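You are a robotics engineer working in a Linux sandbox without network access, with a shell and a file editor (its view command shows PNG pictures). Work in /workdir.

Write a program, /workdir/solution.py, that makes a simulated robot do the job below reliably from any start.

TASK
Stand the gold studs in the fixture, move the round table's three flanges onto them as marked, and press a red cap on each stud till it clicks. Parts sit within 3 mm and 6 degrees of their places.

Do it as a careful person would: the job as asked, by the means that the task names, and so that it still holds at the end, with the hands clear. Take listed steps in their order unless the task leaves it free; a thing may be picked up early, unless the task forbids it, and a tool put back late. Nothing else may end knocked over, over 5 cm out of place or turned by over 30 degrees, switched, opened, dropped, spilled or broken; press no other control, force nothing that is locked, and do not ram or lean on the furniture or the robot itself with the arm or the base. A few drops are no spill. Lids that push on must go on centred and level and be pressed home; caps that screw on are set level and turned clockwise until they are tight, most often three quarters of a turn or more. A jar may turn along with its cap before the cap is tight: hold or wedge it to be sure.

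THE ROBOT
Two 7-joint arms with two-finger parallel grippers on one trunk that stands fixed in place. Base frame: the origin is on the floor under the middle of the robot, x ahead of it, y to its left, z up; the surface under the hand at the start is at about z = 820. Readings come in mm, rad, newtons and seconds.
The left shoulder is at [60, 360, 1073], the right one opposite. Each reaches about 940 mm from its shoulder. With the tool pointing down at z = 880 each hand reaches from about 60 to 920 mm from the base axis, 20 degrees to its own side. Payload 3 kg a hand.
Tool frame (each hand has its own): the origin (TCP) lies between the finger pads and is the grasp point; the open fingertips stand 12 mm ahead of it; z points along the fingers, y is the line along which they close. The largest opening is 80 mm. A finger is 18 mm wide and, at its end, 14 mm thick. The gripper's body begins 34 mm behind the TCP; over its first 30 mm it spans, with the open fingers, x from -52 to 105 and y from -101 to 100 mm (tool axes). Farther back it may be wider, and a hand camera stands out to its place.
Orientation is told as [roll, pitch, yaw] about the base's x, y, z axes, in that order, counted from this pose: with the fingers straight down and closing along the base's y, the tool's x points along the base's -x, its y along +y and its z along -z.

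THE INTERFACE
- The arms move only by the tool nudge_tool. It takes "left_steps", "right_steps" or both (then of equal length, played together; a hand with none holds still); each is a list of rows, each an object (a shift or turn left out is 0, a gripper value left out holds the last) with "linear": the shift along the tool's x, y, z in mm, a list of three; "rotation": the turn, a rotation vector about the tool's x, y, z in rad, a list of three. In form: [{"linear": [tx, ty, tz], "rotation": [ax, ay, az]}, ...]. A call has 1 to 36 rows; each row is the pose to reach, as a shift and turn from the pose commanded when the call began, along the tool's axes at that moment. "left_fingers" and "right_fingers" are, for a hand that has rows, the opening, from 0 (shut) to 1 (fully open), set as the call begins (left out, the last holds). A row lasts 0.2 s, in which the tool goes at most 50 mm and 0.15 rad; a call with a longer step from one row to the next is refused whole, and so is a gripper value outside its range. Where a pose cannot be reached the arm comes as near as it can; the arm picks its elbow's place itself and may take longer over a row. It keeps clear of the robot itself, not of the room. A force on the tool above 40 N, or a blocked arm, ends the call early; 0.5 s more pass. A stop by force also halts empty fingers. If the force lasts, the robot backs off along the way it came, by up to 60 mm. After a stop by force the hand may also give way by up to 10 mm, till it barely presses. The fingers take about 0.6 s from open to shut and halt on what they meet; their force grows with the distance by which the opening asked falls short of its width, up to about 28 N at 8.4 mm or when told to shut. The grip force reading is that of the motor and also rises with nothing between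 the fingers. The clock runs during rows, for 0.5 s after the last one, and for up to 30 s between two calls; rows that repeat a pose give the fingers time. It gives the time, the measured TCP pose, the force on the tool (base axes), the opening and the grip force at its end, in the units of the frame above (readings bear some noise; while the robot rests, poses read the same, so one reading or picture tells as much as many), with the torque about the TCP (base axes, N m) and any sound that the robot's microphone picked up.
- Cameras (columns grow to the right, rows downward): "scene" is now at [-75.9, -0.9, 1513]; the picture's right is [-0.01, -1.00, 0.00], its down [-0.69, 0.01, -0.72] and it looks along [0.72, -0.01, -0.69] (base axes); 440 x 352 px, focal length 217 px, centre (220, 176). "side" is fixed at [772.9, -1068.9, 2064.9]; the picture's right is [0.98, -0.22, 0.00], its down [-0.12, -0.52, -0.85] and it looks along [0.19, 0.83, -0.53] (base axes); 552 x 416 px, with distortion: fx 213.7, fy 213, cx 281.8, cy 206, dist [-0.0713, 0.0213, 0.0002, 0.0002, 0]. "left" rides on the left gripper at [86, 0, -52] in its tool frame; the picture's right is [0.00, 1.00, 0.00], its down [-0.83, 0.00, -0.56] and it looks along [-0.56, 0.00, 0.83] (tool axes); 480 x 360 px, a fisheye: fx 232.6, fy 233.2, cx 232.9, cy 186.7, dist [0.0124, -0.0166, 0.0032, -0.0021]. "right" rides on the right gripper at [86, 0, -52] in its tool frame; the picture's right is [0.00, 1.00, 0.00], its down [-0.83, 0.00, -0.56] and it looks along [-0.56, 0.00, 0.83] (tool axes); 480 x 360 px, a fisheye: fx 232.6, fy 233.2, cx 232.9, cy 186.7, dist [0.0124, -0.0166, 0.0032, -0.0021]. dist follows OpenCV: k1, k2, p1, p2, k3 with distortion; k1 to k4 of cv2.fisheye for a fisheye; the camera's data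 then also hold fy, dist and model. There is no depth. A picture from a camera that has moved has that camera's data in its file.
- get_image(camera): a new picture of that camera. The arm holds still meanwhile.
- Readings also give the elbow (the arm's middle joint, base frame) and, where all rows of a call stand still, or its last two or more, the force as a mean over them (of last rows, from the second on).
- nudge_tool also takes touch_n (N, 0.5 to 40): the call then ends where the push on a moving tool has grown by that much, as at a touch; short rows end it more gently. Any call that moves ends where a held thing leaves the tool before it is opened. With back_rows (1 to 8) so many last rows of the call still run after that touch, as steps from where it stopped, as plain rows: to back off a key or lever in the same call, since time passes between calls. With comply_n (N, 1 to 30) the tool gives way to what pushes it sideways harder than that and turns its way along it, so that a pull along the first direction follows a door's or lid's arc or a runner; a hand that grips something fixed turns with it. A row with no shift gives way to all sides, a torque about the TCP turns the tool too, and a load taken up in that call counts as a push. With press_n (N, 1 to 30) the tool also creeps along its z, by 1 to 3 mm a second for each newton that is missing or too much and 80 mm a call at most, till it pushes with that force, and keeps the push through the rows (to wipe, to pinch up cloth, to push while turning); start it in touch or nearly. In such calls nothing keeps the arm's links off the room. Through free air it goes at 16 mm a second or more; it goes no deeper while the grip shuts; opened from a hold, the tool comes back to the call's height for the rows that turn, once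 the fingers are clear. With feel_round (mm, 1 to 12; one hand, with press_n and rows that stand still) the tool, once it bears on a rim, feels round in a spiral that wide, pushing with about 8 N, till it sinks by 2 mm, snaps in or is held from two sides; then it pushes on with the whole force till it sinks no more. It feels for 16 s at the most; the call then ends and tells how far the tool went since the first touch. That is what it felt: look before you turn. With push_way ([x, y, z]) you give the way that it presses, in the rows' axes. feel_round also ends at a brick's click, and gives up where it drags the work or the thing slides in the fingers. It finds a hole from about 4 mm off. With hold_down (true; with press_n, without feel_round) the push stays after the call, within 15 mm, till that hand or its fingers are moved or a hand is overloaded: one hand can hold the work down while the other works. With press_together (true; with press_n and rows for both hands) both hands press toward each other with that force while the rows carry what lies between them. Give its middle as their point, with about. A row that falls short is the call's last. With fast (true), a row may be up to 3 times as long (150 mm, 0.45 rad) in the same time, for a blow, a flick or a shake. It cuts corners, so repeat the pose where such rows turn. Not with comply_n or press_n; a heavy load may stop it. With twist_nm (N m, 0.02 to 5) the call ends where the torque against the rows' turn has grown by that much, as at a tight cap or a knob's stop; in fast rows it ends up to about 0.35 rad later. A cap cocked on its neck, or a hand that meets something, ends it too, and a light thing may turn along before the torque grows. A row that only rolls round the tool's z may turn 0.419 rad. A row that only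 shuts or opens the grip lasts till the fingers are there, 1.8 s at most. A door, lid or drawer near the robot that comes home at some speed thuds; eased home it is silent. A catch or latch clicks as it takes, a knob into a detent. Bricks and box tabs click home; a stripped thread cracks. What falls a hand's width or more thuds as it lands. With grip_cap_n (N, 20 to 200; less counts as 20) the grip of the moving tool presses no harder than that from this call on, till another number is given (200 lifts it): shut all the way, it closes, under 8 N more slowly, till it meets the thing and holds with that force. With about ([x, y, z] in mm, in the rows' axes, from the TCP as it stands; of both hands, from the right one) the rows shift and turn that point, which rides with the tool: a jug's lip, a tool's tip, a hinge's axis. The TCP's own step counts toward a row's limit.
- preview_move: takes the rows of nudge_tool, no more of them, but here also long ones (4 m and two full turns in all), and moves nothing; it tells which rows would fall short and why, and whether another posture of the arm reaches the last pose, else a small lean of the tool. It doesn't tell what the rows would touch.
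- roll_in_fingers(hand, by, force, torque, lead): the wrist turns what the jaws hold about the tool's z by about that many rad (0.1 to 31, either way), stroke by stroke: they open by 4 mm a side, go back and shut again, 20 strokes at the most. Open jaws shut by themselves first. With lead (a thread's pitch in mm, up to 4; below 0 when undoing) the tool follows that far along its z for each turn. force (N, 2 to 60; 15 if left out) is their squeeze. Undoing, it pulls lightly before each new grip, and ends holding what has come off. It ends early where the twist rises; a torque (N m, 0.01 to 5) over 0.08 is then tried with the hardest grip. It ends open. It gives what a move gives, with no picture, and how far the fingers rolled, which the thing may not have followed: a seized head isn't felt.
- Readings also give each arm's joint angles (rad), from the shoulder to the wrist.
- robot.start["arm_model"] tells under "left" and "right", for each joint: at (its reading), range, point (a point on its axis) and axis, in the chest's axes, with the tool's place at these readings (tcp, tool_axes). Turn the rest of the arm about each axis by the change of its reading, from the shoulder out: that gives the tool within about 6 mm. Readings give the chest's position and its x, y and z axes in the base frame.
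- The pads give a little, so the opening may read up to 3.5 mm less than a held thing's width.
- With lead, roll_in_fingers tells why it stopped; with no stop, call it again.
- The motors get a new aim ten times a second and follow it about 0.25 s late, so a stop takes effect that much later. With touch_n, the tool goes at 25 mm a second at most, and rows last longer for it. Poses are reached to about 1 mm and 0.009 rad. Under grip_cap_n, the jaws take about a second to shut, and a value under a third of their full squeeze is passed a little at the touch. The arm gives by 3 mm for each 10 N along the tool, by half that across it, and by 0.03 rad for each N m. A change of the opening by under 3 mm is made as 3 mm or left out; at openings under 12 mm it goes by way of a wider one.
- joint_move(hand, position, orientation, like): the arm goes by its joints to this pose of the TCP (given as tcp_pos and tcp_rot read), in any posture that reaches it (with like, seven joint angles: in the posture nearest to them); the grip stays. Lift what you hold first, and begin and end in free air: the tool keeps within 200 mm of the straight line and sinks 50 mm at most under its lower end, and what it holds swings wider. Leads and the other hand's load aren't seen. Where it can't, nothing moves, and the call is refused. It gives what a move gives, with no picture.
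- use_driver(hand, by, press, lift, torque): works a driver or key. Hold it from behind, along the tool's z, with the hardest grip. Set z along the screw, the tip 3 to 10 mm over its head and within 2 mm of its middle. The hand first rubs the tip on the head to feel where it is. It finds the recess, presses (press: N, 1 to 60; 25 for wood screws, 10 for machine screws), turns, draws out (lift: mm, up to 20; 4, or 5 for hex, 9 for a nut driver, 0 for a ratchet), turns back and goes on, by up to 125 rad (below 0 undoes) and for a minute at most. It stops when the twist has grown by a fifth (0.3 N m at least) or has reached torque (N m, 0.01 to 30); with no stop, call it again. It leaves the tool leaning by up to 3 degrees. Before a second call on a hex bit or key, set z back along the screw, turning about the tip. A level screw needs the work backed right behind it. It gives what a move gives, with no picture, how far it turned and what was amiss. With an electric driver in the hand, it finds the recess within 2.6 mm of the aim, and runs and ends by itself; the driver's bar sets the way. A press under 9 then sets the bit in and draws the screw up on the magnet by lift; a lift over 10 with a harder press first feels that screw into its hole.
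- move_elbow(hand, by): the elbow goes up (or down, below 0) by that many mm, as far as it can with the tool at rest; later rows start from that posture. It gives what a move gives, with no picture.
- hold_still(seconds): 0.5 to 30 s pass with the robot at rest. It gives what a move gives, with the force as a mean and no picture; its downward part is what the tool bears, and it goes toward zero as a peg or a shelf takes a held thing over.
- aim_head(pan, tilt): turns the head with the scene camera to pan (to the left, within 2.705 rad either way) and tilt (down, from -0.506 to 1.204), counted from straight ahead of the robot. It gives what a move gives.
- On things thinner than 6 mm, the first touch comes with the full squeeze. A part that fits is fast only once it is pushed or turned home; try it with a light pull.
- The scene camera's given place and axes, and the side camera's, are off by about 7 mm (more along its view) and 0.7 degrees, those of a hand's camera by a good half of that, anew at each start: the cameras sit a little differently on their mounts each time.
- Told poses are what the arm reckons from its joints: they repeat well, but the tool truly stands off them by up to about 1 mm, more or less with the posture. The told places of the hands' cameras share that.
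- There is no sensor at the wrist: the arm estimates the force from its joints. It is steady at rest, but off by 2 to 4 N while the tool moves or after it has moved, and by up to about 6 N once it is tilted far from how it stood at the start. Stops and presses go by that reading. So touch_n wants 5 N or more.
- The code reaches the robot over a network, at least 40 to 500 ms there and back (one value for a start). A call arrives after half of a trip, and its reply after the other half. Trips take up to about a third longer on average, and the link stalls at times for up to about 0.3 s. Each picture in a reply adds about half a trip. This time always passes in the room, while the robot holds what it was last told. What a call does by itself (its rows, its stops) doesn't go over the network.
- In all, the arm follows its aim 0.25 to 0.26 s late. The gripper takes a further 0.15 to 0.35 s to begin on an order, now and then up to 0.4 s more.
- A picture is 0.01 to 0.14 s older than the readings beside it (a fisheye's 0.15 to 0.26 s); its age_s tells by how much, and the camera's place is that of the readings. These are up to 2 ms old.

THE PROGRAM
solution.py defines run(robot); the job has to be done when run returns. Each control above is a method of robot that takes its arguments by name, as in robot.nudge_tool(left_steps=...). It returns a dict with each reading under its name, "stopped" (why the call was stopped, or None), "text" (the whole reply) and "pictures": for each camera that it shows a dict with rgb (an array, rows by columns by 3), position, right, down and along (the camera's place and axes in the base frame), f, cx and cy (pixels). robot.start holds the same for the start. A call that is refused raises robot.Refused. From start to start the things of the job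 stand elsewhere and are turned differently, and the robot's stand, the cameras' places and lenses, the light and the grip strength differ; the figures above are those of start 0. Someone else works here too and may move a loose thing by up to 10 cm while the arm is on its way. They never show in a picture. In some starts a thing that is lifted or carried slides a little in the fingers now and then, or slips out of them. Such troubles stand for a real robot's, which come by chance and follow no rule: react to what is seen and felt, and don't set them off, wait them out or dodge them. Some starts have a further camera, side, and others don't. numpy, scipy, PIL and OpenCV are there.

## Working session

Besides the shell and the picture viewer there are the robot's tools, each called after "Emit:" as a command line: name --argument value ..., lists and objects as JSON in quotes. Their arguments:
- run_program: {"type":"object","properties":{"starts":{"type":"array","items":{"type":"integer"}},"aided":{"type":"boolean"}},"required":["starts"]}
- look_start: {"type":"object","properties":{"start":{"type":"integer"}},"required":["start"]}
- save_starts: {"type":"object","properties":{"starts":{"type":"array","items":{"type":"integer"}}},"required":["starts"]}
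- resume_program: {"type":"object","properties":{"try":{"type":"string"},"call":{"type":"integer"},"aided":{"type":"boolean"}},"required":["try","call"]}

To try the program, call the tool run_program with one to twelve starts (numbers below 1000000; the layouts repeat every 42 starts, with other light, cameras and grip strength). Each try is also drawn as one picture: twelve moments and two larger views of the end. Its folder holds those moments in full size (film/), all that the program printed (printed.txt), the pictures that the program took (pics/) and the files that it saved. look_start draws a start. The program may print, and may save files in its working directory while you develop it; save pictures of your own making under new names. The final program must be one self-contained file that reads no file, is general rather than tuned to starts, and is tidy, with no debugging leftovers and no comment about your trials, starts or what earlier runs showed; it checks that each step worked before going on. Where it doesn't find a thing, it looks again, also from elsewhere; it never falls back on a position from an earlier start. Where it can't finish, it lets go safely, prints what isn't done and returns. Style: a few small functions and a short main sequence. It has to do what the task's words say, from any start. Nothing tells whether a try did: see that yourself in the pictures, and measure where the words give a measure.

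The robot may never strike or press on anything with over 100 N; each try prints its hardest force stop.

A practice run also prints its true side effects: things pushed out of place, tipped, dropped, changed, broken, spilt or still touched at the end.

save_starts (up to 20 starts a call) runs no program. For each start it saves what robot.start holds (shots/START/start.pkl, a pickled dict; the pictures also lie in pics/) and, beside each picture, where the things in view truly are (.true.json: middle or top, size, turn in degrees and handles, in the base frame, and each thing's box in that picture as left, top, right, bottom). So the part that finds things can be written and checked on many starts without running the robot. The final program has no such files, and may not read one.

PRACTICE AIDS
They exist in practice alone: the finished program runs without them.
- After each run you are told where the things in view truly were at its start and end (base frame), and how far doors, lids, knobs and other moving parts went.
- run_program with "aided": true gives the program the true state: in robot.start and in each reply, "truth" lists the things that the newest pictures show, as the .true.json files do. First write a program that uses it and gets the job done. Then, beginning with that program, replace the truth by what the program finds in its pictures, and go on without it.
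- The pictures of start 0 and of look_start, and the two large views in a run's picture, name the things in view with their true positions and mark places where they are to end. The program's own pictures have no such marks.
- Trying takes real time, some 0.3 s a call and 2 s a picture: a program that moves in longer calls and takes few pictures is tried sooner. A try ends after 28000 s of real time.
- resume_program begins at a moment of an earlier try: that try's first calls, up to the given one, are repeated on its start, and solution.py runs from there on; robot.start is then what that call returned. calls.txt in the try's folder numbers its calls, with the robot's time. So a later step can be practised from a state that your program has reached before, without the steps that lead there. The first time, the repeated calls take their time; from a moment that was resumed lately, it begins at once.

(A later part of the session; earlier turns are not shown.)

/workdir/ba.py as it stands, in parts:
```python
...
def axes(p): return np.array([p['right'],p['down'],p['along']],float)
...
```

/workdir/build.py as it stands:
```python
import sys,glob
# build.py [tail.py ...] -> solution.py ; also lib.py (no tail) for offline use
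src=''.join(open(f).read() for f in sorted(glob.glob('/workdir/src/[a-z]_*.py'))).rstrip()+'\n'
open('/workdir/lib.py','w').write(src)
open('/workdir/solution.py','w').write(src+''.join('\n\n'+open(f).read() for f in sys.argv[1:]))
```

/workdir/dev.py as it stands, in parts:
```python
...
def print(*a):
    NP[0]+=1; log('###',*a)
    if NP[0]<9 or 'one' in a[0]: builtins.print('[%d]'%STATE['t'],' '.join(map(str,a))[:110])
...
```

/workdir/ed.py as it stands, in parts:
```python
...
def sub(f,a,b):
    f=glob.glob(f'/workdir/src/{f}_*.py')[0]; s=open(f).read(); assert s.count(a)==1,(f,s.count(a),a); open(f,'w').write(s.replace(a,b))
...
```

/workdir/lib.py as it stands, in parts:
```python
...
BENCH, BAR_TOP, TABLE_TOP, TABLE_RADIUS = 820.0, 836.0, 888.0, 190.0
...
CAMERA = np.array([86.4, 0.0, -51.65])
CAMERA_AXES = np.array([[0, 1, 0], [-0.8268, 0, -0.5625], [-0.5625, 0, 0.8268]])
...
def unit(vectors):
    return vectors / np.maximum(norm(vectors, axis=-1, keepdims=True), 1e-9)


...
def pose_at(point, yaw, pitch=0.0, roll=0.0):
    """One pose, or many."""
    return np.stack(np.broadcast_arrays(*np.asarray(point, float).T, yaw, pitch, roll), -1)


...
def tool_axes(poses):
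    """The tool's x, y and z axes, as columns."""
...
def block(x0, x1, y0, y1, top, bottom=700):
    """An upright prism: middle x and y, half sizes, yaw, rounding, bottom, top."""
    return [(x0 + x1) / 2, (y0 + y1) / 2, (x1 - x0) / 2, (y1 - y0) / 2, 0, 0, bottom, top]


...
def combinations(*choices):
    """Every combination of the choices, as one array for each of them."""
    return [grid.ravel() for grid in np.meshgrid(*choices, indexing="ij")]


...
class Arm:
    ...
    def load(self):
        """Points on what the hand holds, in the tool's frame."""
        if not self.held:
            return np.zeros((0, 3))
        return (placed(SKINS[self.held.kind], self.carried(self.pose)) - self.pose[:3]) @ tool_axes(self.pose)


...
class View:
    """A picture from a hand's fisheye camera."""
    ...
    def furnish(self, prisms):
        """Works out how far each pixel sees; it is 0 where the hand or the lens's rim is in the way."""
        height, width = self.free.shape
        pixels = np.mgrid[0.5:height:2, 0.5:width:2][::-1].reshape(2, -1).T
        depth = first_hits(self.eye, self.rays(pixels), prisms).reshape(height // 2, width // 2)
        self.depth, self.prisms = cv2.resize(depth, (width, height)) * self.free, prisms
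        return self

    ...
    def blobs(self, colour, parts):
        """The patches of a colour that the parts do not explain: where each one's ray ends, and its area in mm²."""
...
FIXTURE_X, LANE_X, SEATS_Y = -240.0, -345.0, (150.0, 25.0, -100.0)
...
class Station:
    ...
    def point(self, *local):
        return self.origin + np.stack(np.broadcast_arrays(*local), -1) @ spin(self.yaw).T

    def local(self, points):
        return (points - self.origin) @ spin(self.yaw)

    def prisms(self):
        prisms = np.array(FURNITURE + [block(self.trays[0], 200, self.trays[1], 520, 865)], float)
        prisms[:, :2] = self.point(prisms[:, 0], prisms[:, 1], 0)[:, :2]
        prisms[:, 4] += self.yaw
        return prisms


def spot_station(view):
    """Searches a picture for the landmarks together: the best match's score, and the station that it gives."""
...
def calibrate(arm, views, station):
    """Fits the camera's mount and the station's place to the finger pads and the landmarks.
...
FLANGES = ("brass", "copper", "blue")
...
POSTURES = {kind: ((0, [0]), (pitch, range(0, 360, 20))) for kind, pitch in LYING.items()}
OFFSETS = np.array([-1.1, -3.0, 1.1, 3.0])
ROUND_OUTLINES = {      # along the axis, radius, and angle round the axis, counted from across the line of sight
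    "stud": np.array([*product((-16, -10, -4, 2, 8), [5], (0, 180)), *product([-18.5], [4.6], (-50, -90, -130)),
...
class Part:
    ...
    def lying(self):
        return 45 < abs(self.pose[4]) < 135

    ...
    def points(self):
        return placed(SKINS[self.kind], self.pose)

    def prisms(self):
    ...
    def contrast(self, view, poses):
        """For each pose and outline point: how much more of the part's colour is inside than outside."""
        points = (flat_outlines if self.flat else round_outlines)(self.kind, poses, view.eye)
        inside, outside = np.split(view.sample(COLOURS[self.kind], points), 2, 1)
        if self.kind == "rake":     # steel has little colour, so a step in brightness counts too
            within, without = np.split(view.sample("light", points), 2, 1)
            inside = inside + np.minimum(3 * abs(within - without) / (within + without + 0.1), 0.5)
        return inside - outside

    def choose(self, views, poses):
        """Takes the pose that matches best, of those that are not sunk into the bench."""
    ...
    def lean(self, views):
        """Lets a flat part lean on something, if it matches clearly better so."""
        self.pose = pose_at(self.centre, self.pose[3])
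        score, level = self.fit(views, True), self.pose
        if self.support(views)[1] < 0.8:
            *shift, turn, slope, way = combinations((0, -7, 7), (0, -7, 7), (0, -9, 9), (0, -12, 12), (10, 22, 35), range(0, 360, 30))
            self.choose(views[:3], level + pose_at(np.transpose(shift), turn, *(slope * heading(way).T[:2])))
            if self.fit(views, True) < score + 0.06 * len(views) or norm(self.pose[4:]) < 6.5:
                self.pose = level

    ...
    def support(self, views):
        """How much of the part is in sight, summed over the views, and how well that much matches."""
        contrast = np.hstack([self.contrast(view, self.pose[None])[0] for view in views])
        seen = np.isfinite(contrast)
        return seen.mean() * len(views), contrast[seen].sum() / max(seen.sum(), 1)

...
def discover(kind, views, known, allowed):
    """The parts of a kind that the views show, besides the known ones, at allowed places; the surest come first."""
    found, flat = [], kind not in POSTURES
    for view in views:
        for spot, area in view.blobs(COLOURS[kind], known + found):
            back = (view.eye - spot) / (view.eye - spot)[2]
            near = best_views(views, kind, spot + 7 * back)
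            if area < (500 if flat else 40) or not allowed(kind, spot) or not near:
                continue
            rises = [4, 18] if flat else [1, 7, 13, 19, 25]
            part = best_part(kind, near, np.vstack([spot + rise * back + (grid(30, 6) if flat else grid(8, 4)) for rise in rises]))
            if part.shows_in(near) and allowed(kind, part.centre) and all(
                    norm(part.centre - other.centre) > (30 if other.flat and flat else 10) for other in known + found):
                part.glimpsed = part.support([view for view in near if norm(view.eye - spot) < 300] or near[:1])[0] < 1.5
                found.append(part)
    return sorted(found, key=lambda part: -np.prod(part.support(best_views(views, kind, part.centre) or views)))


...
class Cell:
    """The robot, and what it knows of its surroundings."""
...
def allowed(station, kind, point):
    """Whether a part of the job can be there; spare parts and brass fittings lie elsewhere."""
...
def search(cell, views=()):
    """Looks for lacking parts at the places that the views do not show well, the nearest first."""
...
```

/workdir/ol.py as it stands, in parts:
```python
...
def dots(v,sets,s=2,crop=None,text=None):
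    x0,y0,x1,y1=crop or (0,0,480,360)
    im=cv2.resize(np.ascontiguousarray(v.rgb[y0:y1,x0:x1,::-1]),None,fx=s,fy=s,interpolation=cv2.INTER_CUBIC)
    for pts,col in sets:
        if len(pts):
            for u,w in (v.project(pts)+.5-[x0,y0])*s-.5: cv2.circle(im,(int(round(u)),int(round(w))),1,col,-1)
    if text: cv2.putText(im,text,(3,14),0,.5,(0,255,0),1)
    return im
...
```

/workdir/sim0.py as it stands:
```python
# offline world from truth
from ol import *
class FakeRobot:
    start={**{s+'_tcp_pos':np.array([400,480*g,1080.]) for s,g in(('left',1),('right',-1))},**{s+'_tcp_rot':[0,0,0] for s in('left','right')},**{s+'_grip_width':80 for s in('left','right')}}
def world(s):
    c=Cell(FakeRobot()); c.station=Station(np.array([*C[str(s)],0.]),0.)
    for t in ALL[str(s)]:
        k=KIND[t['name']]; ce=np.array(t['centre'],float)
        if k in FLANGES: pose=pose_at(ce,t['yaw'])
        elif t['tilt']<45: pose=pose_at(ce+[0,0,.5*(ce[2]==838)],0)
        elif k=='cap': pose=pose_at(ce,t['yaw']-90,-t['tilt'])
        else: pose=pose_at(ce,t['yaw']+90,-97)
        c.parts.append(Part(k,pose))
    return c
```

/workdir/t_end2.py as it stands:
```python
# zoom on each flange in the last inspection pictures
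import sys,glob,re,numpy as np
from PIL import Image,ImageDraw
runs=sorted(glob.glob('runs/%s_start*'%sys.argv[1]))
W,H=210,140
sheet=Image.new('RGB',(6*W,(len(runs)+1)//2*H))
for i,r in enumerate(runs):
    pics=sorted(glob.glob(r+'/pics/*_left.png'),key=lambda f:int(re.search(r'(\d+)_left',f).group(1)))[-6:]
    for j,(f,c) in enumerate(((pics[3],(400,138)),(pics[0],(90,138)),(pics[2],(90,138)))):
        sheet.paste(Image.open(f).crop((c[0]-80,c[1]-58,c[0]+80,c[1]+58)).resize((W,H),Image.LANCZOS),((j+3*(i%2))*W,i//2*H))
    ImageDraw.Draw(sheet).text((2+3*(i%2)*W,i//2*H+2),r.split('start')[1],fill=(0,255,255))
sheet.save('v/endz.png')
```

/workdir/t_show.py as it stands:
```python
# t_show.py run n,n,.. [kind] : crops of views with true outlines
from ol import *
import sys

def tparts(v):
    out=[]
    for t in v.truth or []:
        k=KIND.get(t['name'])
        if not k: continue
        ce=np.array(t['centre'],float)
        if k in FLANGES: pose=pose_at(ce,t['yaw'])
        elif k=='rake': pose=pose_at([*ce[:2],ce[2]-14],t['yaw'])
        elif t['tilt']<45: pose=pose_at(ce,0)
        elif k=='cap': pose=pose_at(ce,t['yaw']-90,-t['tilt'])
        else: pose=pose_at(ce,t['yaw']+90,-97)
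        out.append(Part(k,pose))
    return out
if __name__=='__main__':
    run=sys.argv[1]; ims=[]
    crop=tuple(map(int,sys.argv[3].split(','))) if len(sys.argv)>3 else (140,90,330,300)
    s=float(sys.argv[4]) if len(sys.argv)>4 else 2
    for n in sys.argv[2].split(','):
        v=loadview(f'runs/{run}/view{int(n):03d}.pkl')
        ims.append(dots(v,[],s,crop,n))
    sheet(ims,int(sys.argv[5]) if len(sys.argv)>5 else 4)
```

```bash
cd /workdir && cat > t_pics.py <<'E'
# t_pics.py RUN first last [step] : montage of the program's own pictures by index
import sys,glob,re
from PIL import Image,ImageDraw
r='runs/'+sys.argv[1]
pics=sorted(glob.glob(r+'/pics/*.png'),key=lambda f:int(re.search(r'/(\d+)_',f[len(r):]).group(1)))[4:]
print(len(pics))
sel=list(range(int(sys.argv[2]),min(int(sys.argv[3]),len(pics)),int(sys.argv[4]) if len(sys.argv)>4 else 1))
cols=int(sys.argv[5]) if len(sys.argv)>5 else 8
W=1280//cols;H=W*3//4
sheet=Image.new('RGB',(cols*W,-(-len(sel)//cols)*H))
for i,k in enumerate(sel):
    sheet.paste(Image.open(pics[k]).resize((W,H),Image.LANCZOS),(i%cols*W,i//cols*H))
    ImageDraw.Draw(sheet).text((i%cols*W+2,i//cols*H+2),'%d %s'%(k,pics[k].split('/')[-1][:-4]),fill=(0,255,255))
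sheet.save('v/m1.png')
E
python t_pics.py 039_start80119 15 135 2
```

```text
170
```

View /workdir/v/m1.png

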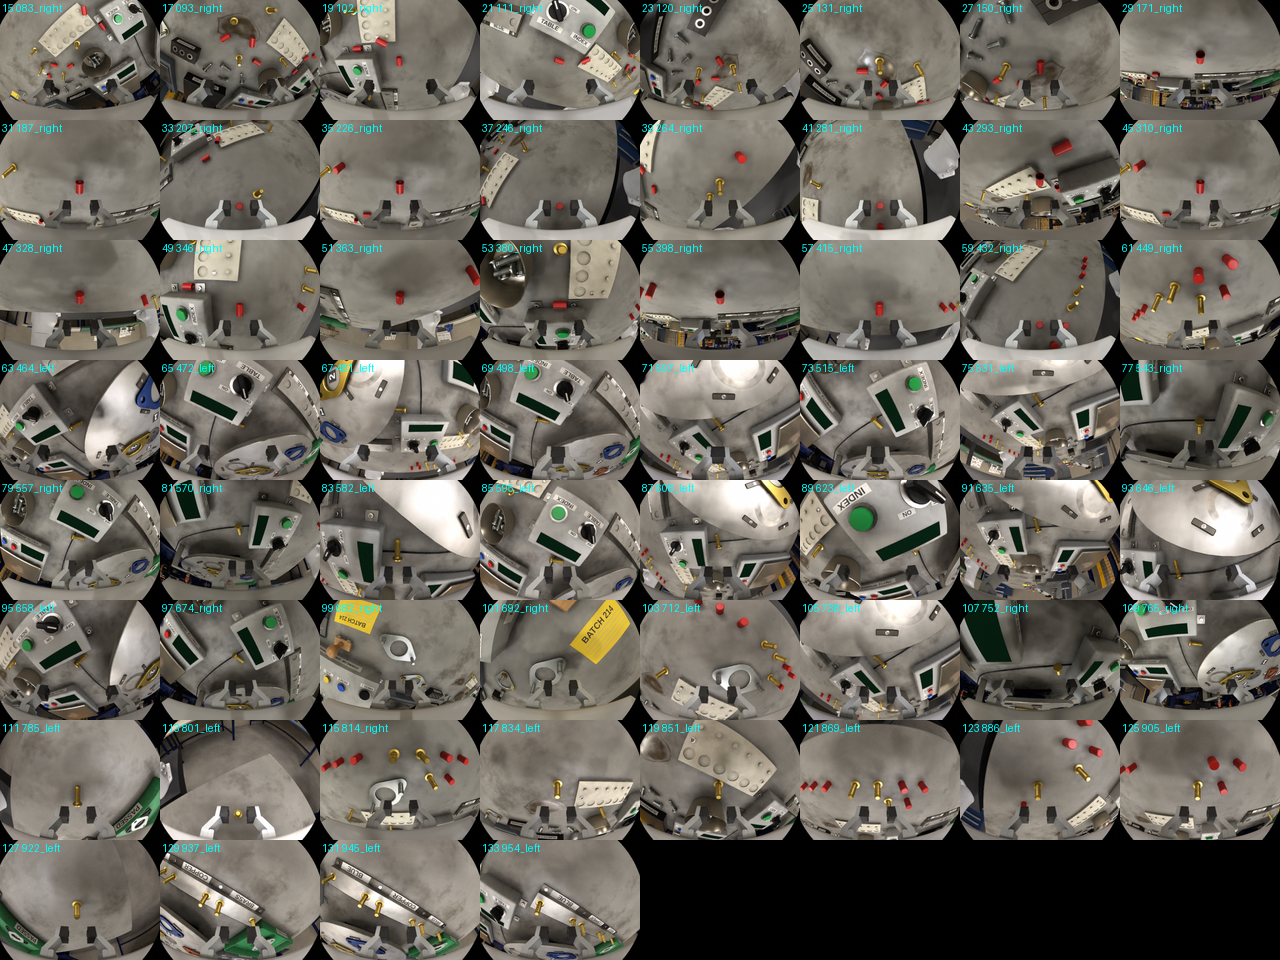

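```bash
cd /workdir && python t_pics.py 039_start16103 125 420 5
```

```text
379
```

View /workdir/v/m1.png

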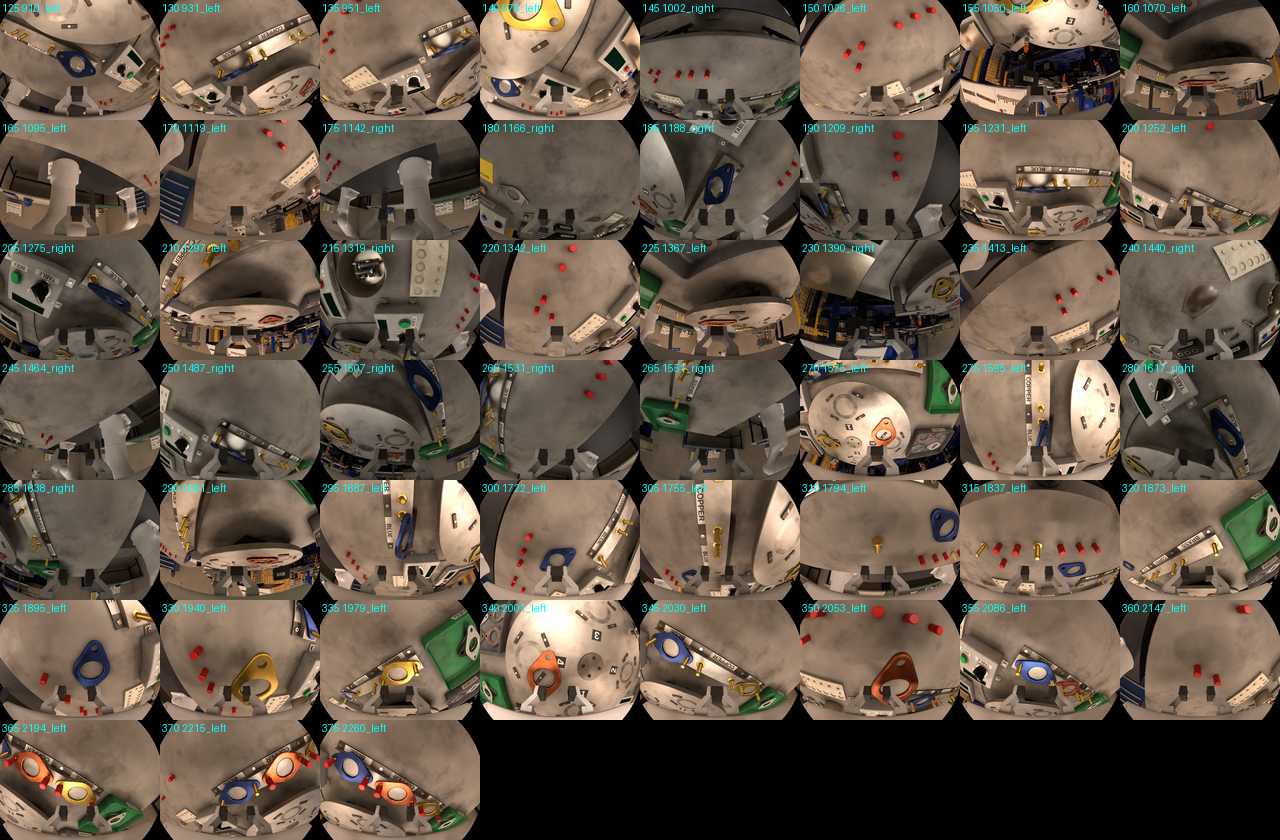

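```bash
cd /workdir && python t_pics.py 039_start16103 119 131 1 4; sed -n 862,895p runs/039_start16103/calls.txt | tr '\n' ';'
```

```text
379
862 1616.5 s get_image;863 1621.3 s preview_move;864 1624.7 s nudge_tool;865 1626.2 s hold_still;866 1626.7 s get_image;867 1627.5 s preview_move;868 1631.0 s nudge_tool;869 1632.4 s hold_still;870 1632.8 s get_image;871 1636.0 s preview_move;872 1637.4 s nudge_tool;873 1638.9 s hold_still;874 1639.4 s get_image;875 1640.3 s preview_move;876 1643.1 s nudge_tool;877 1644.5 s hold_still;878 1645.0 s get_image;879 1648.1 s preview_move;880 1650.1 s nudge_tool;881 1651.6 s hold_still;882 1652.0 s get_image;883 1653.3 s preview_move;884 1655.9 s nudge_tool;885 1657.4 s hold_still;886 1657.8 s get_image;887 1658.7 s preview_move;888 1662.2 s nudge_tool;889 1663.7 s hold_still;890 1664.1 s get_image;891 1667.2 s nudge_tool;892 1670.4 s joint_move;893 1670.8 s preview_move;894 1675.7 s nudge_tool;895 1677.2 s hold_still;
```

View /workdir/v/m1.png

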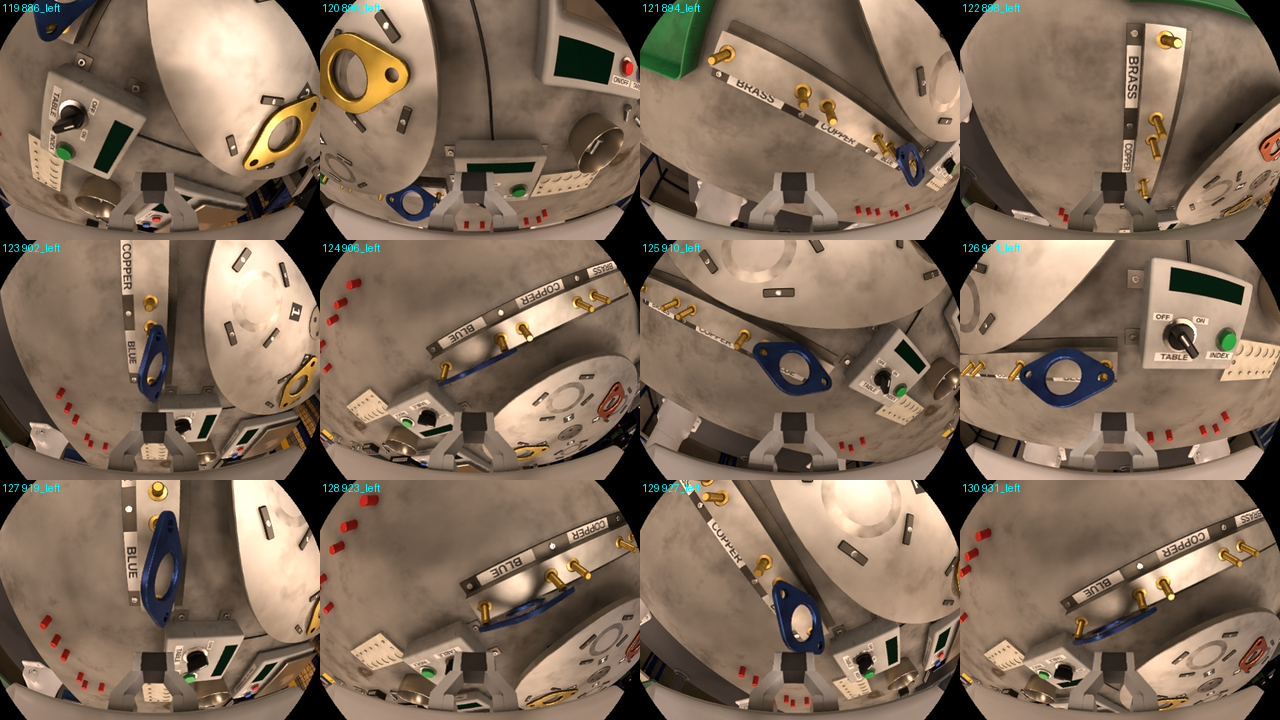

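Emit:
save_starts --starts '[16103,80119]'

```text
shots/16103: start.pkl, pics/000_scene.true.json, pics/000_right.true.json, pics/000_left.true.json, pics/000_side.true.json
shots/80119: start.pkl, pics/000_scene.true.json, pics/000_right.true.json, pics/000_left.true.json, pics/000_side.true.json
```

```bash
cd /workdir && cat t_st.py; cat ol.py; cat ed.py; cat runs/039_start16103/pics/000_left.json
```

```text
from t_show import *
from sim0 import FakeRobot
def state(run,call):
    fs=sorted(glob.glob(f'runs/{run}/state*.pkl')); f=[f for f in fs if int(f[-8:-4])<=call][-1]
    d=pickle.load(open(f,'rb')); c=Cell(FakeRobot()); c.__dict__.update(d['cell']); c.station=Station(*d['station']); c.station.trays=d.get('trays',(-300,215)); c.parts=[Part(*p) for p in d['parts']]
    c.rake=next((p for p in c.parts if p.kind=='rake'),None)
    for a,(m,b,p,o) in zip(c.arms,d['arms']): a.mount,a.bias,a.opening,a.pose,a.axes=m,b,o,p,tool_axes(p)
    return c
def views(c,run,*ns): return [loadview(f'runs/{run}/view{n:03d}.pkl').furnish(c.station.prisms()) for n in ns]
def nm(c,p): return '%s%s'%(p.kind,np.r_[c.station.local(p.centre),p.pose[3:]].round(1))
from lib import *
import pickle,glob,json,time
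np.set_printoptions(precision=2,suppress=True,linewidth=200)
C=json.load(open('/workdir/centres.json'))
class FA: pass
CASTS={}
def loadview(f,mount=None):
    d=pickle.load(open(f,'rb')); a=FA(); a.casts=CASTS.setdefault(d['side']+f[:-12],[]); a.pose,a.axes,a.width,a.mount=d['pose'],d['axes'],d['width'],d['mount'] if mount is None else mount
    v=View(d['pic'],a); v.side=d['side']; v.truth=d['truth']; v.pose=d['pose']; v.name=f; v.rec=d; return v
def loadrun(run): return [loadview(f) for f in sorted(glob.glob(f'/workdir/runs/{run}/view*.pkl'))]
def start_of(run): return int(run.split('start')[1])
def dots(v,sets,s=2,crop=None,text=None):
    x0,y0,x1,y1=crop or (0,0,480,360)
    im=cv2.resize(np.ascontiguousarray(v.rgb[y0:y1,x0:x1,::-1]),None,fx=s,fy=s,interpolation=cv2.INTER_CUBIC)
    for pts,col in sets:
        if len(pts):
            for u,w in (v.project(pts)+.5-[x0,y0])*s-.5: cv2.circle(im,(int(round(u)),int(round(w))),1,col,-1)
    if text: cv2.putText(im,text,(3,14),0,.5,(0,255,0),1)
    return im
def sheet(ims,cols,out='/workdir/v/m1.png'):
    h=max(i.shape[0] for i in ims);w=max(i.shape[1] for i in ims)
    ims=[cv2.copyMakeBorder(i,0,h-i.shape[0],0,w-i.shape[1],0) for i in ims]
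    while len(ims)%cols: ims.append(np.zeros_like(ims[0]))
    cv2.imwrite(out,np.vstack([np.hstack(ims[i:i+cols]) for i in range(0,len(ims),cols)]))
ALL=json.load(open('/workdir/all_truth.json'))
KIND={'gold stud':'stud','red thread cap':'cap','brass flange':'brass','copper flange':'copper','blue flange':'blue','bare studded flange':'rake'}
def calibrated(run):
    V=loadrun(run); s=start_of(run)%42; V[0].furnish([block(-2000,2000,-2000,2000,BENCH)]); sc,S=spot_station(V[0]); info=[]
    for side in('left','right'):
        a=FA(); a.mount=np.zeros(6); vs=[v for v in V[1:] if v.side==side]
        S2,q=calibrate(a,vs,S); info.append((q,a.mount,S2))
        if side=='left': S=S2
    return V[1:],S,info
import glob
def sub(f,a,b):
    f=glob.glob(f'/workdir/src/{f}_*.py')[0]; s=open(f).read(); assert s.count(a)==1,(f,s.count(a),a); open(f,'w').write(s.replace(a,b))
def cut(f,a,b,new):
    """replace from the start of a up to (not including) b; b=None: to the end"""
    f=glob.glob(f'/workdir/src/{f}_*.py')[0]; s=open(f).read(); assert s.count(a)==1,(f,s.count(a),a); i=s.index(a); j=len(s) if b is None else s.index(b,i+1); open(f,'w').write(s[:i]+new+s[j:])
{"position": [533.4, 230.6, 1226.1], "right": [0.0011, 1.0, 0.0021], "down": [0.827, -0.0021, 0.5623], "along": [0.5623, 0.0011, -0.827], "f": 232.6, "cx": 232.9, "cy": 186.7, "fy": 233.2, "dist": [0.0124, -0.0166, 0.0032, -0.0021], "model": "fisheye", "age_s": 0.169}
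```

```bash
cd /workdir && cat > oc.py <<'E'
# offline views of a clean run (pics + json only)
from ol import *
from sim0 import FakeRobot
from PIL import Image
import re
def picfiles(run):
    r='/workdir/runs/'+run
    return sorted(glob.glob(r+'/pics/*.png'),key=lambda f:int(re.search(r'/(\d+)_',f[len(r):]).group(1)))[4 if glob.glob(r+'/pics/000_side.png') else 3:]
def cview(c,f,width):
    d=json.load(open(f[:-3]+'json')); d['rgb']=np.array(Image.open(f).convert('RGB')); arm=c.left if 'left' in f else c.right
    A=np.array([d['right'],d['down'],d['along']]); u,_,w=np.linalg.svd(A.T@CAMERA_AXES); arm.axes=u@w
    arm.pose=pose_at(np.array(d['position'])-arm.axes@CAMERA+arm.bias,0); arm.width=width
    v=View(d,arm); v.side=arm.side; return v
def ccell(run):
    fs=picfiles(run); c=Cell(FakeRobot()); v=cview(c,fs[0],80).furnish([block(-2000,2000,-2000,2000,BENCH)]); _,c.station=spot_station(v)
    for arm,some in ((c.left,fs[1:10]),(c.right,fs[10:16])):
        vs=[cview(c,f,80) for f in some if arm.side in f]; st=c.station
        for _ in range(2): st,q=calibrate(arm,vs,st)
        if arm is c.left: c.station=st
        arm.bias=c.station.point(-220,-300,0)-st.point(-220,-300,0); print(arm.side,st.origin,st.yaw,q)
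    c.seats=dict(zip(FLANGES,SEATS_Y)); return c,fs
def nm(c,p): return '%s%s'%(p.kind,np.r_[c.station.local(p.centre),p.pose[3:]].round(1))
E
cat > t_steep.py <<'E'
from oc import *
c,fs=ccell('039_start16103')
V={k:cview(c,fs[k],0).furnish(c.station.prisms()) for k in range(112,140)}
for ks in ((115,116),(117,118),(119,120),(123,124),(125,126),(127,128),(129,130),(131,132),(133,134),(135,136)):
    t=time.time(); vs=[V[k] for k in ks]
    f=discover('blue',vs,[],lambda *p:allowed(c.station,*p)); print(ks,[(nm(c,p),np.round(p.support(vs),2)) for p in f],'%.1fs'%(time.time()-t))
E
python t_steep.py
```

```text
left [764.74 224.04   0.  ] -0.033338406841090115 0.9413233458177278
right [764.17 225.41   0.  ] -0.06622971851005476 0.9446366782006921
(115, 116) [] 0.8s
(117, 118) [] 1.4s
(119, 120) [('blue[-234.1  -99.2  867.3   88.7   -0.   -54. ]', array([0.97, 0.65]))] 1.5s
(123, 124) [] 2.1s
(125, 126) [('blue[-234.8  -99.2  865.5   89.5   -0.6  -54. ]', array([2. , 0.8]))] 0.8s
(127, 128) [] 1.9s
(129, 130) [] 2.7s
(131, 132) [] 2.2s
(133, 134) [] 1.1s
(135, 136) [] 1.2s
```

```bash
cd /workdir && python - <<'E'
from ed import *
sub('e',"""            *shift, turn, slope, way = combinations((0, -7, 7), (0, -7, 7), (0, -9, 9), (0, -12, 12), (10, 22, 35), range(0, 360, 30))
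""","""            *shift, turn, slope, way = combinations((0, -7, 7), (0, -7, 7), (0, -9, 9), (0, -12, 12), SLOPES, range(0, 360, 30))
""")
sub('e',"""OFFSETS = np.array([-1.1, -3.0, 1.1, 3.0])
""","""SLOPES = (10, 22, 35, 50, 65)      # at which a flat part may lean
OFFSETS = np.array([-1.1, -3.0, 1.1, 3.0])
""")
sub('e',"return 45 < abs(self.pose[4]) < 135","return not self.flat and 45 < abs(self.pose[4]) < 135")
sub('e',"rises = [4, 18] if flat","rises = [4, 18, 34] if flat")
E
python build.py && python t_steep.py
```

```text
left [764.74 224.04   0.  ] -0.033338406841090115 0.9413233458177278
right [764.17 225.41   0.  ] -0.06622971851005476 0.9446366782006921
(115, 116) [] 1.0s
(117, 118) [] 1.4s
(119, 120) [('blue[-233.8  -99.1  867.1   89.2   -0.4  -57.8]', array([0.97, 0.65]))] 1.6s
(123, 124) [] 2.1s
(125, 126) [('blue[-234.1  -99.   865.9   89.8    0.3  -57.5]', array([2.  , 0.82]))] 0.8s
(127, 128) [] 2.3s
(129, 130) [] 3.0s
(131, 132) [] 2.5s
(133, 134) [] 1.4s
(135, 136) [] 1.4s
```

```bash
cd /workdir && cat >> t_steep.py <<'E'
P=discover('blue',[V[125],V[126]],[],lambda *p:allowed(c.station,*p))[0]
ims=[]
for k in range(115,137):
    v=V[k]; print(k,np.round(P.support([v]),2),'dist %.0f elev %.2f'%(norm(v.eye-P.centre),unit(v.eye-P.centre)[2]),'face %.2f'%(unit(v.eye-P.centre)@tool_axes(P.pose)[:,2]),[(c.station.local(s).round(),round(a)) for s,a in v.blobs('blue',[])])
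    if k in (123,127,128,129,130,131): ims.append(dots(v,[(P.points(),(0,255,0))],1))
sheet(ims,3)
E
python t_steep.py | tail -22
```

```text
115 [0.96 0.7 ] dist 127 elev 0.47 face -0.50 [(array([-131., -213.,  860.]), 195), (array([-253.,  -76.,  836.]), 5370), (array([-134., -178.,  823.]), 13), (array([-270.,  219.,  864.]), 70), (array([ 131., -160.,  959.]), 271), (array([ 123., -134.,  947.]), 42), (array([ 133., -145.,  957.]), 63), (array([ 133., -146.,  969.]), 47), (array([ 100., -109.,  967.]), 24), (array([ 125., -136.,  992.]), 38), (array([ 106., -117.,  988.]), 50)]
116 [ 0.17 -0.  ] dist 316 elev 0.36 face 0.58 []
117 [1.   0.01] dist 264 elev 0.43 face 0.35 [(array([-137.,  -59.,  821.]), 1572), (array([-180.,  -51.,  820.]), 506), (array([-137.,   53.,  820.]), 84)]
118 [1.   0.03] dist 231 elev 0.29 face -0.05 [(array([-218., -189.,  833.]), 997)]
119 [0.25 0.8 ] dist 154 elev 0.81 face -0.92 [(array([-250., -139.,  836.]), 1926), (array([-101.,  -92.,  888.]), 948), (array([ -79., -103.,  888.]), 79), (array([ -86., -105.,  888.]), 4), (array([-197., -216.,  860.]), 85), (array([ -32., -132.,  888.]), 12), (array([ -37., -157.,  891.]), 6), (array([-184., -282.,  871.]), 64), (array([ 136., -171.,  910.]), 349)]
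120 [0.7  0.55] dist 311 elev 0.40 face -0.92 [(array([  50., -179.,  888.]), 26), (array([  38., -156.,  891.]), 12), (array([  12., -324.,  856.]), 1983), (array([-129., -259.,  860.]), 388), (array([-283.,  -79.,  824.]), 2874)]
121 [1.   0.44] dist 275 elev 0.46 face -0.39 [(array([-221.,  242.,  865.]), 16), (array([-272.,  261.,  865.]), 602), (array([-243., -135.,  836.]), 2558)]
122 [0.14 0.22] dist 329 elev 0.38 face -0.06 [(array([-226.,  207.,  836.]), 89)]
123 [1.   0.51] dist 198 elev 0.82 face -0.45 [(array([-157.,   27.,  888.]), 1133), (array([-156.,   38.,  891.]), 14), (array([-156.,    3.,  888.]), 7), (array([-66.,   0., 888.]), 28), (array([-103.,  -14.,  888.]), 36), (array([-236., -110.,  836.]), 2919), (array([-171., -215.,  863.]), 20)]
124 [1.   0.08] dist 199 elev 0.82 face -0.02 [(array([-245.,   -5.,  836.]), 88), (array([-206., -110.,  824.]), 1145)]
125 [1.   0.79] dist 200 elev 0.82 face -0.86 [(array([-255., -105.,  836.]), 4754), (array([-183., -279.,  871.]), 114)]
126 [1.   0.84] dist 180 elev 0.73 face -0.89 [(array([-105., -134.,  888.]), 74), (array([-125., -289.,  860.]), 22), (array([-176., -236.,  863.]), 66), (array([-183., -282.,  871.]), 193), (array([-268.,  -87.,  827.]), 6075)]
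127 [1.   0.54] dist 143 elev 0.92 face -0.45 [(array([-174.,  -27.,  888.]), 896), (array([-271.,  -38.,  824.]), 39), (array([-235., -103.,  836.]), 3310), (array([-150.,  -36.,  889.]), 7), (array([-156.,  -39.,  891.]), 11), (array([-148.,  -56.,  888.]), 7), (array([-170., -216.,  865.]), 11), (array([-199., -232.,  860.]), 15), (array([  10., -322.,  857.]), 265)]
128 [1.   0.04] dist 171 elev 0.77 face 0.12 [(array([-269.,  -37.,  824.]), 31), (array([-187.,  -99.,  820.]), 1489), (array([-200.,  -99.,  820.]), 397)]
129 [0.9  0.64] dist 184 elev 0.76 face -0.65 [(array([-129.,    6.,  888.]), 546), (array([-246., -107.,  836.]), 3528), (array([-187., -276.,  871.]), 27)]
130 [1. 0.] dist 187 elev 0.74 face 0.08 [(array([-252.,    6.,  836.]), 513), (array([-269.,  -37.,  824.]), 29), (array([-194., -116.,  820.]), 1703)]
131 [1.   0.27] dist 145 elev 0.86 face -0.29 [(array([-228., -106.,  836.]), 2256), (array([-156.,  -38.,  891.]), 6), (array([-198., -232.,  860.]), 25), (array([-171., -214.,  863.]), 21)]
132 [1.   0.26] dist 137 elev 0.91 face -0.30 [(array([-228.,  -96.,  836.]), 2537), (array([-170., -246.,  867.]), 10), (array([-130., -245.,  860.]), 768), (array([  11., -317.,  856.]), 359), (array([ 139., -174.,  882.]), 130)]
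133 [0.95 0.11] dist 88 elev 0.75 face -0.13 [(array([-223., -100.,  836.]), 1709), (array([-209.,  -66.,  824.]), 474), (array([-130., -179.,  823.]), 16), (array([-129., -224.,  860.]), 230), (array([-209.,   10.,  824.]), 15), (array([  12., -304.,  856.]), 43), (array([-268.,  226.,  865.]), 78), (array([-113.,  253.,  865.]), 70), (array([ 105., -117.,  970.]), 711)]
134 [1. 0.] dist 263 elev 0.52 face 0.06 [(array([-187., -297.,  865.]), 42), (array([-190., -273.,  866.]), 28), (array([-194.,  -41.,  821.]), 1349), (array([  13., -440.,  865.]), 299)]
135 [1.   0.01] dist 194 elev 0.72 face 0.08 [(array([-270., -151.,  824.]), 14), (array([-194.,  -79.,  820.]), 1821), (array([-182., -209.,  861.]), 82), (array([-190., -238.,  861.]), 44)]
136 [ 0.93 -0.04] dist 241 elev 0.48 face 0.48 [(array([-123.,  -95.,  820.]), 2582), (array([-177.,  -96.,  821.]), 466)]
```

View /workdir/v/m1.png

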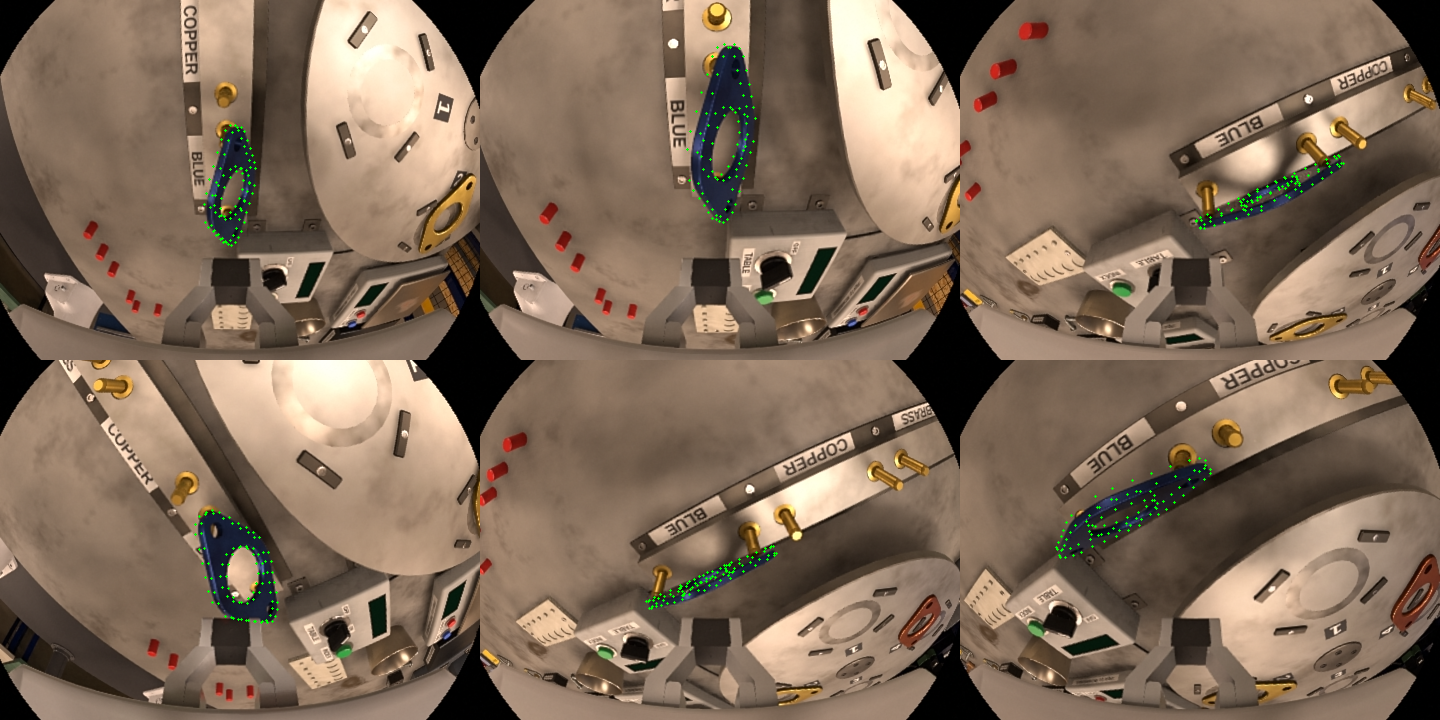

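```bash
cd /workdir && python - <<'E'
from ed import *
sub('e',"""        return inside - outside

""","""        if self.flat:       # seen from its edge, it tells nothing
            inside[abs(np.sum(tool_axes(poses)[..., 2] * unit(view.eye - poses[:, :3]), 1)) < 0.33] = np.nan
        return inside - outside

""")
E
python build.py && python t_steep.py | head -12 | cut -c1-200; cat t_rev.py | head -30; cat t_survey.py | head -40
```

```text
left [764.74 224.04   0.  ] -0.033338406841090115 0.9413233458177278
right [764.17 225.41   0.  ] -0.06622971851005476 0.9446366782006921
(115, 116) [] 1.0s
(117, 118) [] 1.9s
(119, 120) [('blue[-233.8  -99.1  867.1   89.2   -0.4  -57.8]', array([0.97, 0.65]))] 1.6s
(123, 124) [] 2.0s
(125, 126) [('blue[-234.1  -99.   865.9   89.8    0.3  -57.5]', array([2.  , 0.82]))] 0.8s
(127, 128) [] 2.1s
(129, 130) [('blue[-239.5 -110.7  854.3   71.5   34.   -46.1]', array([0.71, 0.52]))] 2.7s
(131, 132) [] 2.3s
(133, 134) [] 1.2s
(135, 136) [] 1.2s
# offline: review on the survey views of runs; errors, glimpsed, leaning, phantoms
from sim0 import *
from t_show import tparts
import sys
for run in sys.argv[1:]:
    run=run.split('/')[-1]
    st=sorted(glob.glob(f'runs/{run}/state*.pkl'))
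    d=pickle.load(open(st[0],'rb')); S=Station(*d['station'])
    V=[loadview(f) for f in sorted(glob.glob(f'runs/{run}/view*.pkl'))[1:16]]
    for v in V:
        m,b,_,_=d['arms'][v.side=='right']; v.tcp=v.tcp+b; v.remount(m); v.furnish(S.prisms())
    c=Cell(FakeRobot()); c.station=S; t=time.time(); review(c,V); t=time.time()-t
    T=world(start_of(run)%42).parts; out=[]
    for p in c.parts:
        e=min(norm(p.centre-q.centre) for q in T if q.kind==p.kind)
        if e>3 or p.glimpsed or p.leaning: out.append('%s(%d,%d) e%.1f%s%s'%(p.kind,*S.local(p.centre)[:2],e,' G'*int(p.glimpsed),' lean%s'%p.pose[4:]*int(p.leaning)))
    ph=[p for k in NEEDED for p in discover(k,V,c.parts,lambda *a: allowed(S,*a))]
    print(run,'%.0fs'%t,'lack',lacking(c),' | '.join(out),'PH',*['%s%s%.2f'%(p.kind,S.local(p.centre).astype(int),p.support(best_views(V,p.kind,p.centre) or V)[1]) for p in ph],flush=True)
def run(robot):
    c=Cell(robot); L,R=c.left,c.right
    c.park(R); L.move(pose_at([480,180,1150],0)); v=L.look(); score,c.station=spot_station(v); log(score,c.station.origin,c.station.yaw); S=c.station
    for x,y,yaw,el,d in [(-250,30,75,55,200),(-230,20,0,68,200),(-40,0,-20,65,270),(-110,0,-170,85,260),(-235,-120,-90,58,200)]:
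        v=c.look_at(L,S.point(x,y,830),yaw,el,d); log(x,y,yaw,v is not None,np.array(L.joints))
    for b in (178,198,214):
        v=c.look_at(L,S.point(*(150*heading(b))[:2],830),b-180,30,215); log(b,v is not None,np.array(L.joints))
    for x,y,yaw,el,d in [(-240,-270,0,65,220),(-130,-270,90,75,230),(-110,-330,175,72,220),(-160,-520,175,72,220),(-180,-940,150,65,190),(-180,-940,90,75,190),(-240,-500,0,65,220),(-170,-420,-70,65,230)]:
        v=c.look_at(R,S.point(x,y,830),yaw,el,d); log(x,y,yaw,v is not None,np.array(R.joints))
```

```bash
cd /workdir && nproc; ls -d runs/038_start* runs/037_start* | xargs -P 8 -n 3 python t_rev.py 2>&1 | cut -c1-220 | sort
```

```text
2
                                                     ~~~~~~^^^^^
                                                     ~~~~~~^^^^^
                                                     ~~~~~~^^^^^
                                                     ~~~~~~^^^^^
                                                     ~~~~~~^^^^^
                                                     ~~~~~~^^^^^
                                                     ~~~~~~^^^^^
                                                     ~~~~~~^^^^^
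                 ~~~~~~^^^^^^^^^^^^
                 ~~~~~~^^^^^^^^^^^^
                 ~~~~~~^^^^^^^^^^^^
                 ~~~~~~^^^^^^^^^^^^
                 ~~~~~~^^^^^^^^^^^^
                 ~~~~~~^^^^^^^^^^^^
                 ~~~~~~^^^^^^^^^^^^
                 ~~~~~~^^^^^^^^^^^^
          ~~~~~~~~~~^^^^^^
          ~~~~~~~~~~^^^^^^
          ~~~~~~~~~~^^^^^^
          ~~~~~~~~~~^^^^^^
          ~~~~~~~~~~^^^^^^
          ~~~~~~~~~~^^^^^^
          ~~~~~~~~~~^^^^^^
          ~~~~~~~~~~^^^^^^
    c=Cell(FakeRobot()); c.station=S; t=time.time(); review(c,V); t=time.time()-t
    c=Cell(FakeRobot()); c.station=S; t=time.time(); review(c,V); t=time.time()-t
    c=Cell(FakeRobot()); c.station=S; t=time.time(); review(c,V); t=time.time()-t
    c=Cell(FakeRobot()); c.station=S; t=time.time(); review(c,V); t=time.time()-t
    c=Cell(FakeRobot()); c.station=S; t=time.time(); review(c,V); t=time.time()-t
    c=Cell(FakeRobot()); c.station=S; t=time.time(); review(c,V); t=time.time()-t
    c=Cell(FakeRobot()); c.station=S; t=time.time(); review(c,V); t=time.time()-t
    c=Cell(FakeRobot()); c.station=S; t=time.time(); review(c,V); t=time.time()-t
    for place in places(cell, kind):
    for place in places(cell, kind):
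    for place in places(cell, kind):
    for place in places(cell, kind):
    for place in places(cell, kind):
    for place in places(cell, kind):
    for place in places(cell, kind):
    for place in places(cell, kind):
    found = list(seated(cell, kind, views))
    found = list(seated(cell, kind, views))
    found = list(seated(cell, kind, views))
    found = list(seated(cell, kind, views))
    found = list(seated(cell, kind, views))
    found = list(seated(cell, kind, views))
    found = list(seated(cell, kind, views))
    found = list(seated(cell, kind, views))
    ys = [cell.seats[kind]] if kind in FLANGES else [y + end for y in SEATS_Y for end in (46, -46)]
    ys = [cell.seats[kind]] if kind in FLANGES else [y + end for y in SEATS_Y for end in (46, -46)]
    ys = [cell.seats[kind]] if kind in FLANGES else [y + end for y in SEATS_Y for end in (46, -46)]
    ys = [cell.seats[kind]] if kind in FLANGES else [y + end for y in SEATS_Y for end in (46, -46)]
    ys = [cell.seats[kind]] if kind in FLANGES else [y + end for y in SEATS_Y for end in (46, -46)]
    ys = [cell.seats[kind]] if kind in FLANGES else [y + end for y in SEATS_Y for end in (46, -46)]
    ys = [cell.seats[kind]] if kind in FLANGES else [y + end for y in SEATS_Y for end in (46, -46)]
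    ys = [cell.seats[kind]] if kind in FLANGES else [y + end for y in SEATS_Y for end in (46, -46)]
  File "/workdir/lib.py", line 932, in review
  File "/workdir/lib.py", line 932, in review
  File "/workdir/lib.py", line 932, in review
  File "/workdir/lib.py", line 932, in review
  File "/workdir/lib.py", line 932, in review
  File "/workdir/lib.py", line 932, in review
  File "/workdir/lib.py", line 932, in review
  File "/workdir/lib.py", line 932, in review
  File "/workdir/lib.py", line 939, in places
  File "/workdir/lib.py", line 939, in places
  File "/workdir/lib.py", line 939, in places
  File "/workdir/lib.py", line 939, in places
  File "/workdir/lib.py", line 939, in places
  File "/workdir/lib.py", line 939, in places
  File "/workdir/lib.py", line 939, in places
  File "/workdir/lib.py", line 939, in places
  File "/workdir/lib.py", line 945, in seated
  File "/workdir/lib.py", line 945, in seated
  File "/workdir/lib.py", line 945, in seated
  File "/workdir/lib.py", line 945, in seated
  File "/workdir/lib.py", line 945, in seated
  File "/workdir/lib.py", line 945, in seated
  File "/workdir/lib.py", line 945, in seated
  File "/workdir/lib.py", line 945, in seated
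  File "/workdir/t_rev.py", line 12, in <module>
  File "/workdir/t_rev.py", line 12, in <module>
  File "/workdir/t_rev.py", line 12, in <module>
  File "/workdir/t_rev.py", line 12, in <module>
  File "/workdir/t_rev.py", line 12, in <module>
  File "/workdir/t_rev.py", line 12, in <module>
  File "/workdir/t_rev.py", line 12, in <module>
  File "/workdir/t_rev.py", line 12, in <module>
KeyError: 'brass'
KeyError: 'brass'
KeyError: 'brass'
KeyError: 'brass'
KeyError: 'brass'
KeyError: 'brass'
KeyError: 'brass'
KeyError: 'brass'
Traceback (most recent call last):
Traceback (most recent call last):
Traceback (most recent call last):
Traceback (most recent call last):
Traceback (most recent call last):
Traceback (most recent call last):
Traceback (most recent call last):
Traceback (most recent call last):
```

```bash
cd /workdir && sed -i 's/c.station=S; t=time/c.station=S; c.seats=dict(zip(FLANGES,SEATS_Y)); t=time/' t_rev.py && ls -d runs/038_start* runs/037_start* | xargs -P 2 -n 12 python t_rev.py 2>&1 | cut -c1-220 | tail -26
```

```text
Still running in the background as job /tmp/bash_jobs.1000/ddaf523bca36 (pid 15067).
```

```bash
cd /workdir; ps aux | grep t_rev | cut -c1-150; uptime; env | grep -i thread
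```

```text
agent    15071  0.0  0.0   3528  2404 ?        S    11:47   0:00 xargs -P 2 -n 12 python t_rev.py
agent    15143  0.0  0.0   4320  2664 ?        S    11:58   0:00 grep t_rev
 11:58:54 up 18:08,  0 users,  load average: 3.95, 3.70, 2.57
```

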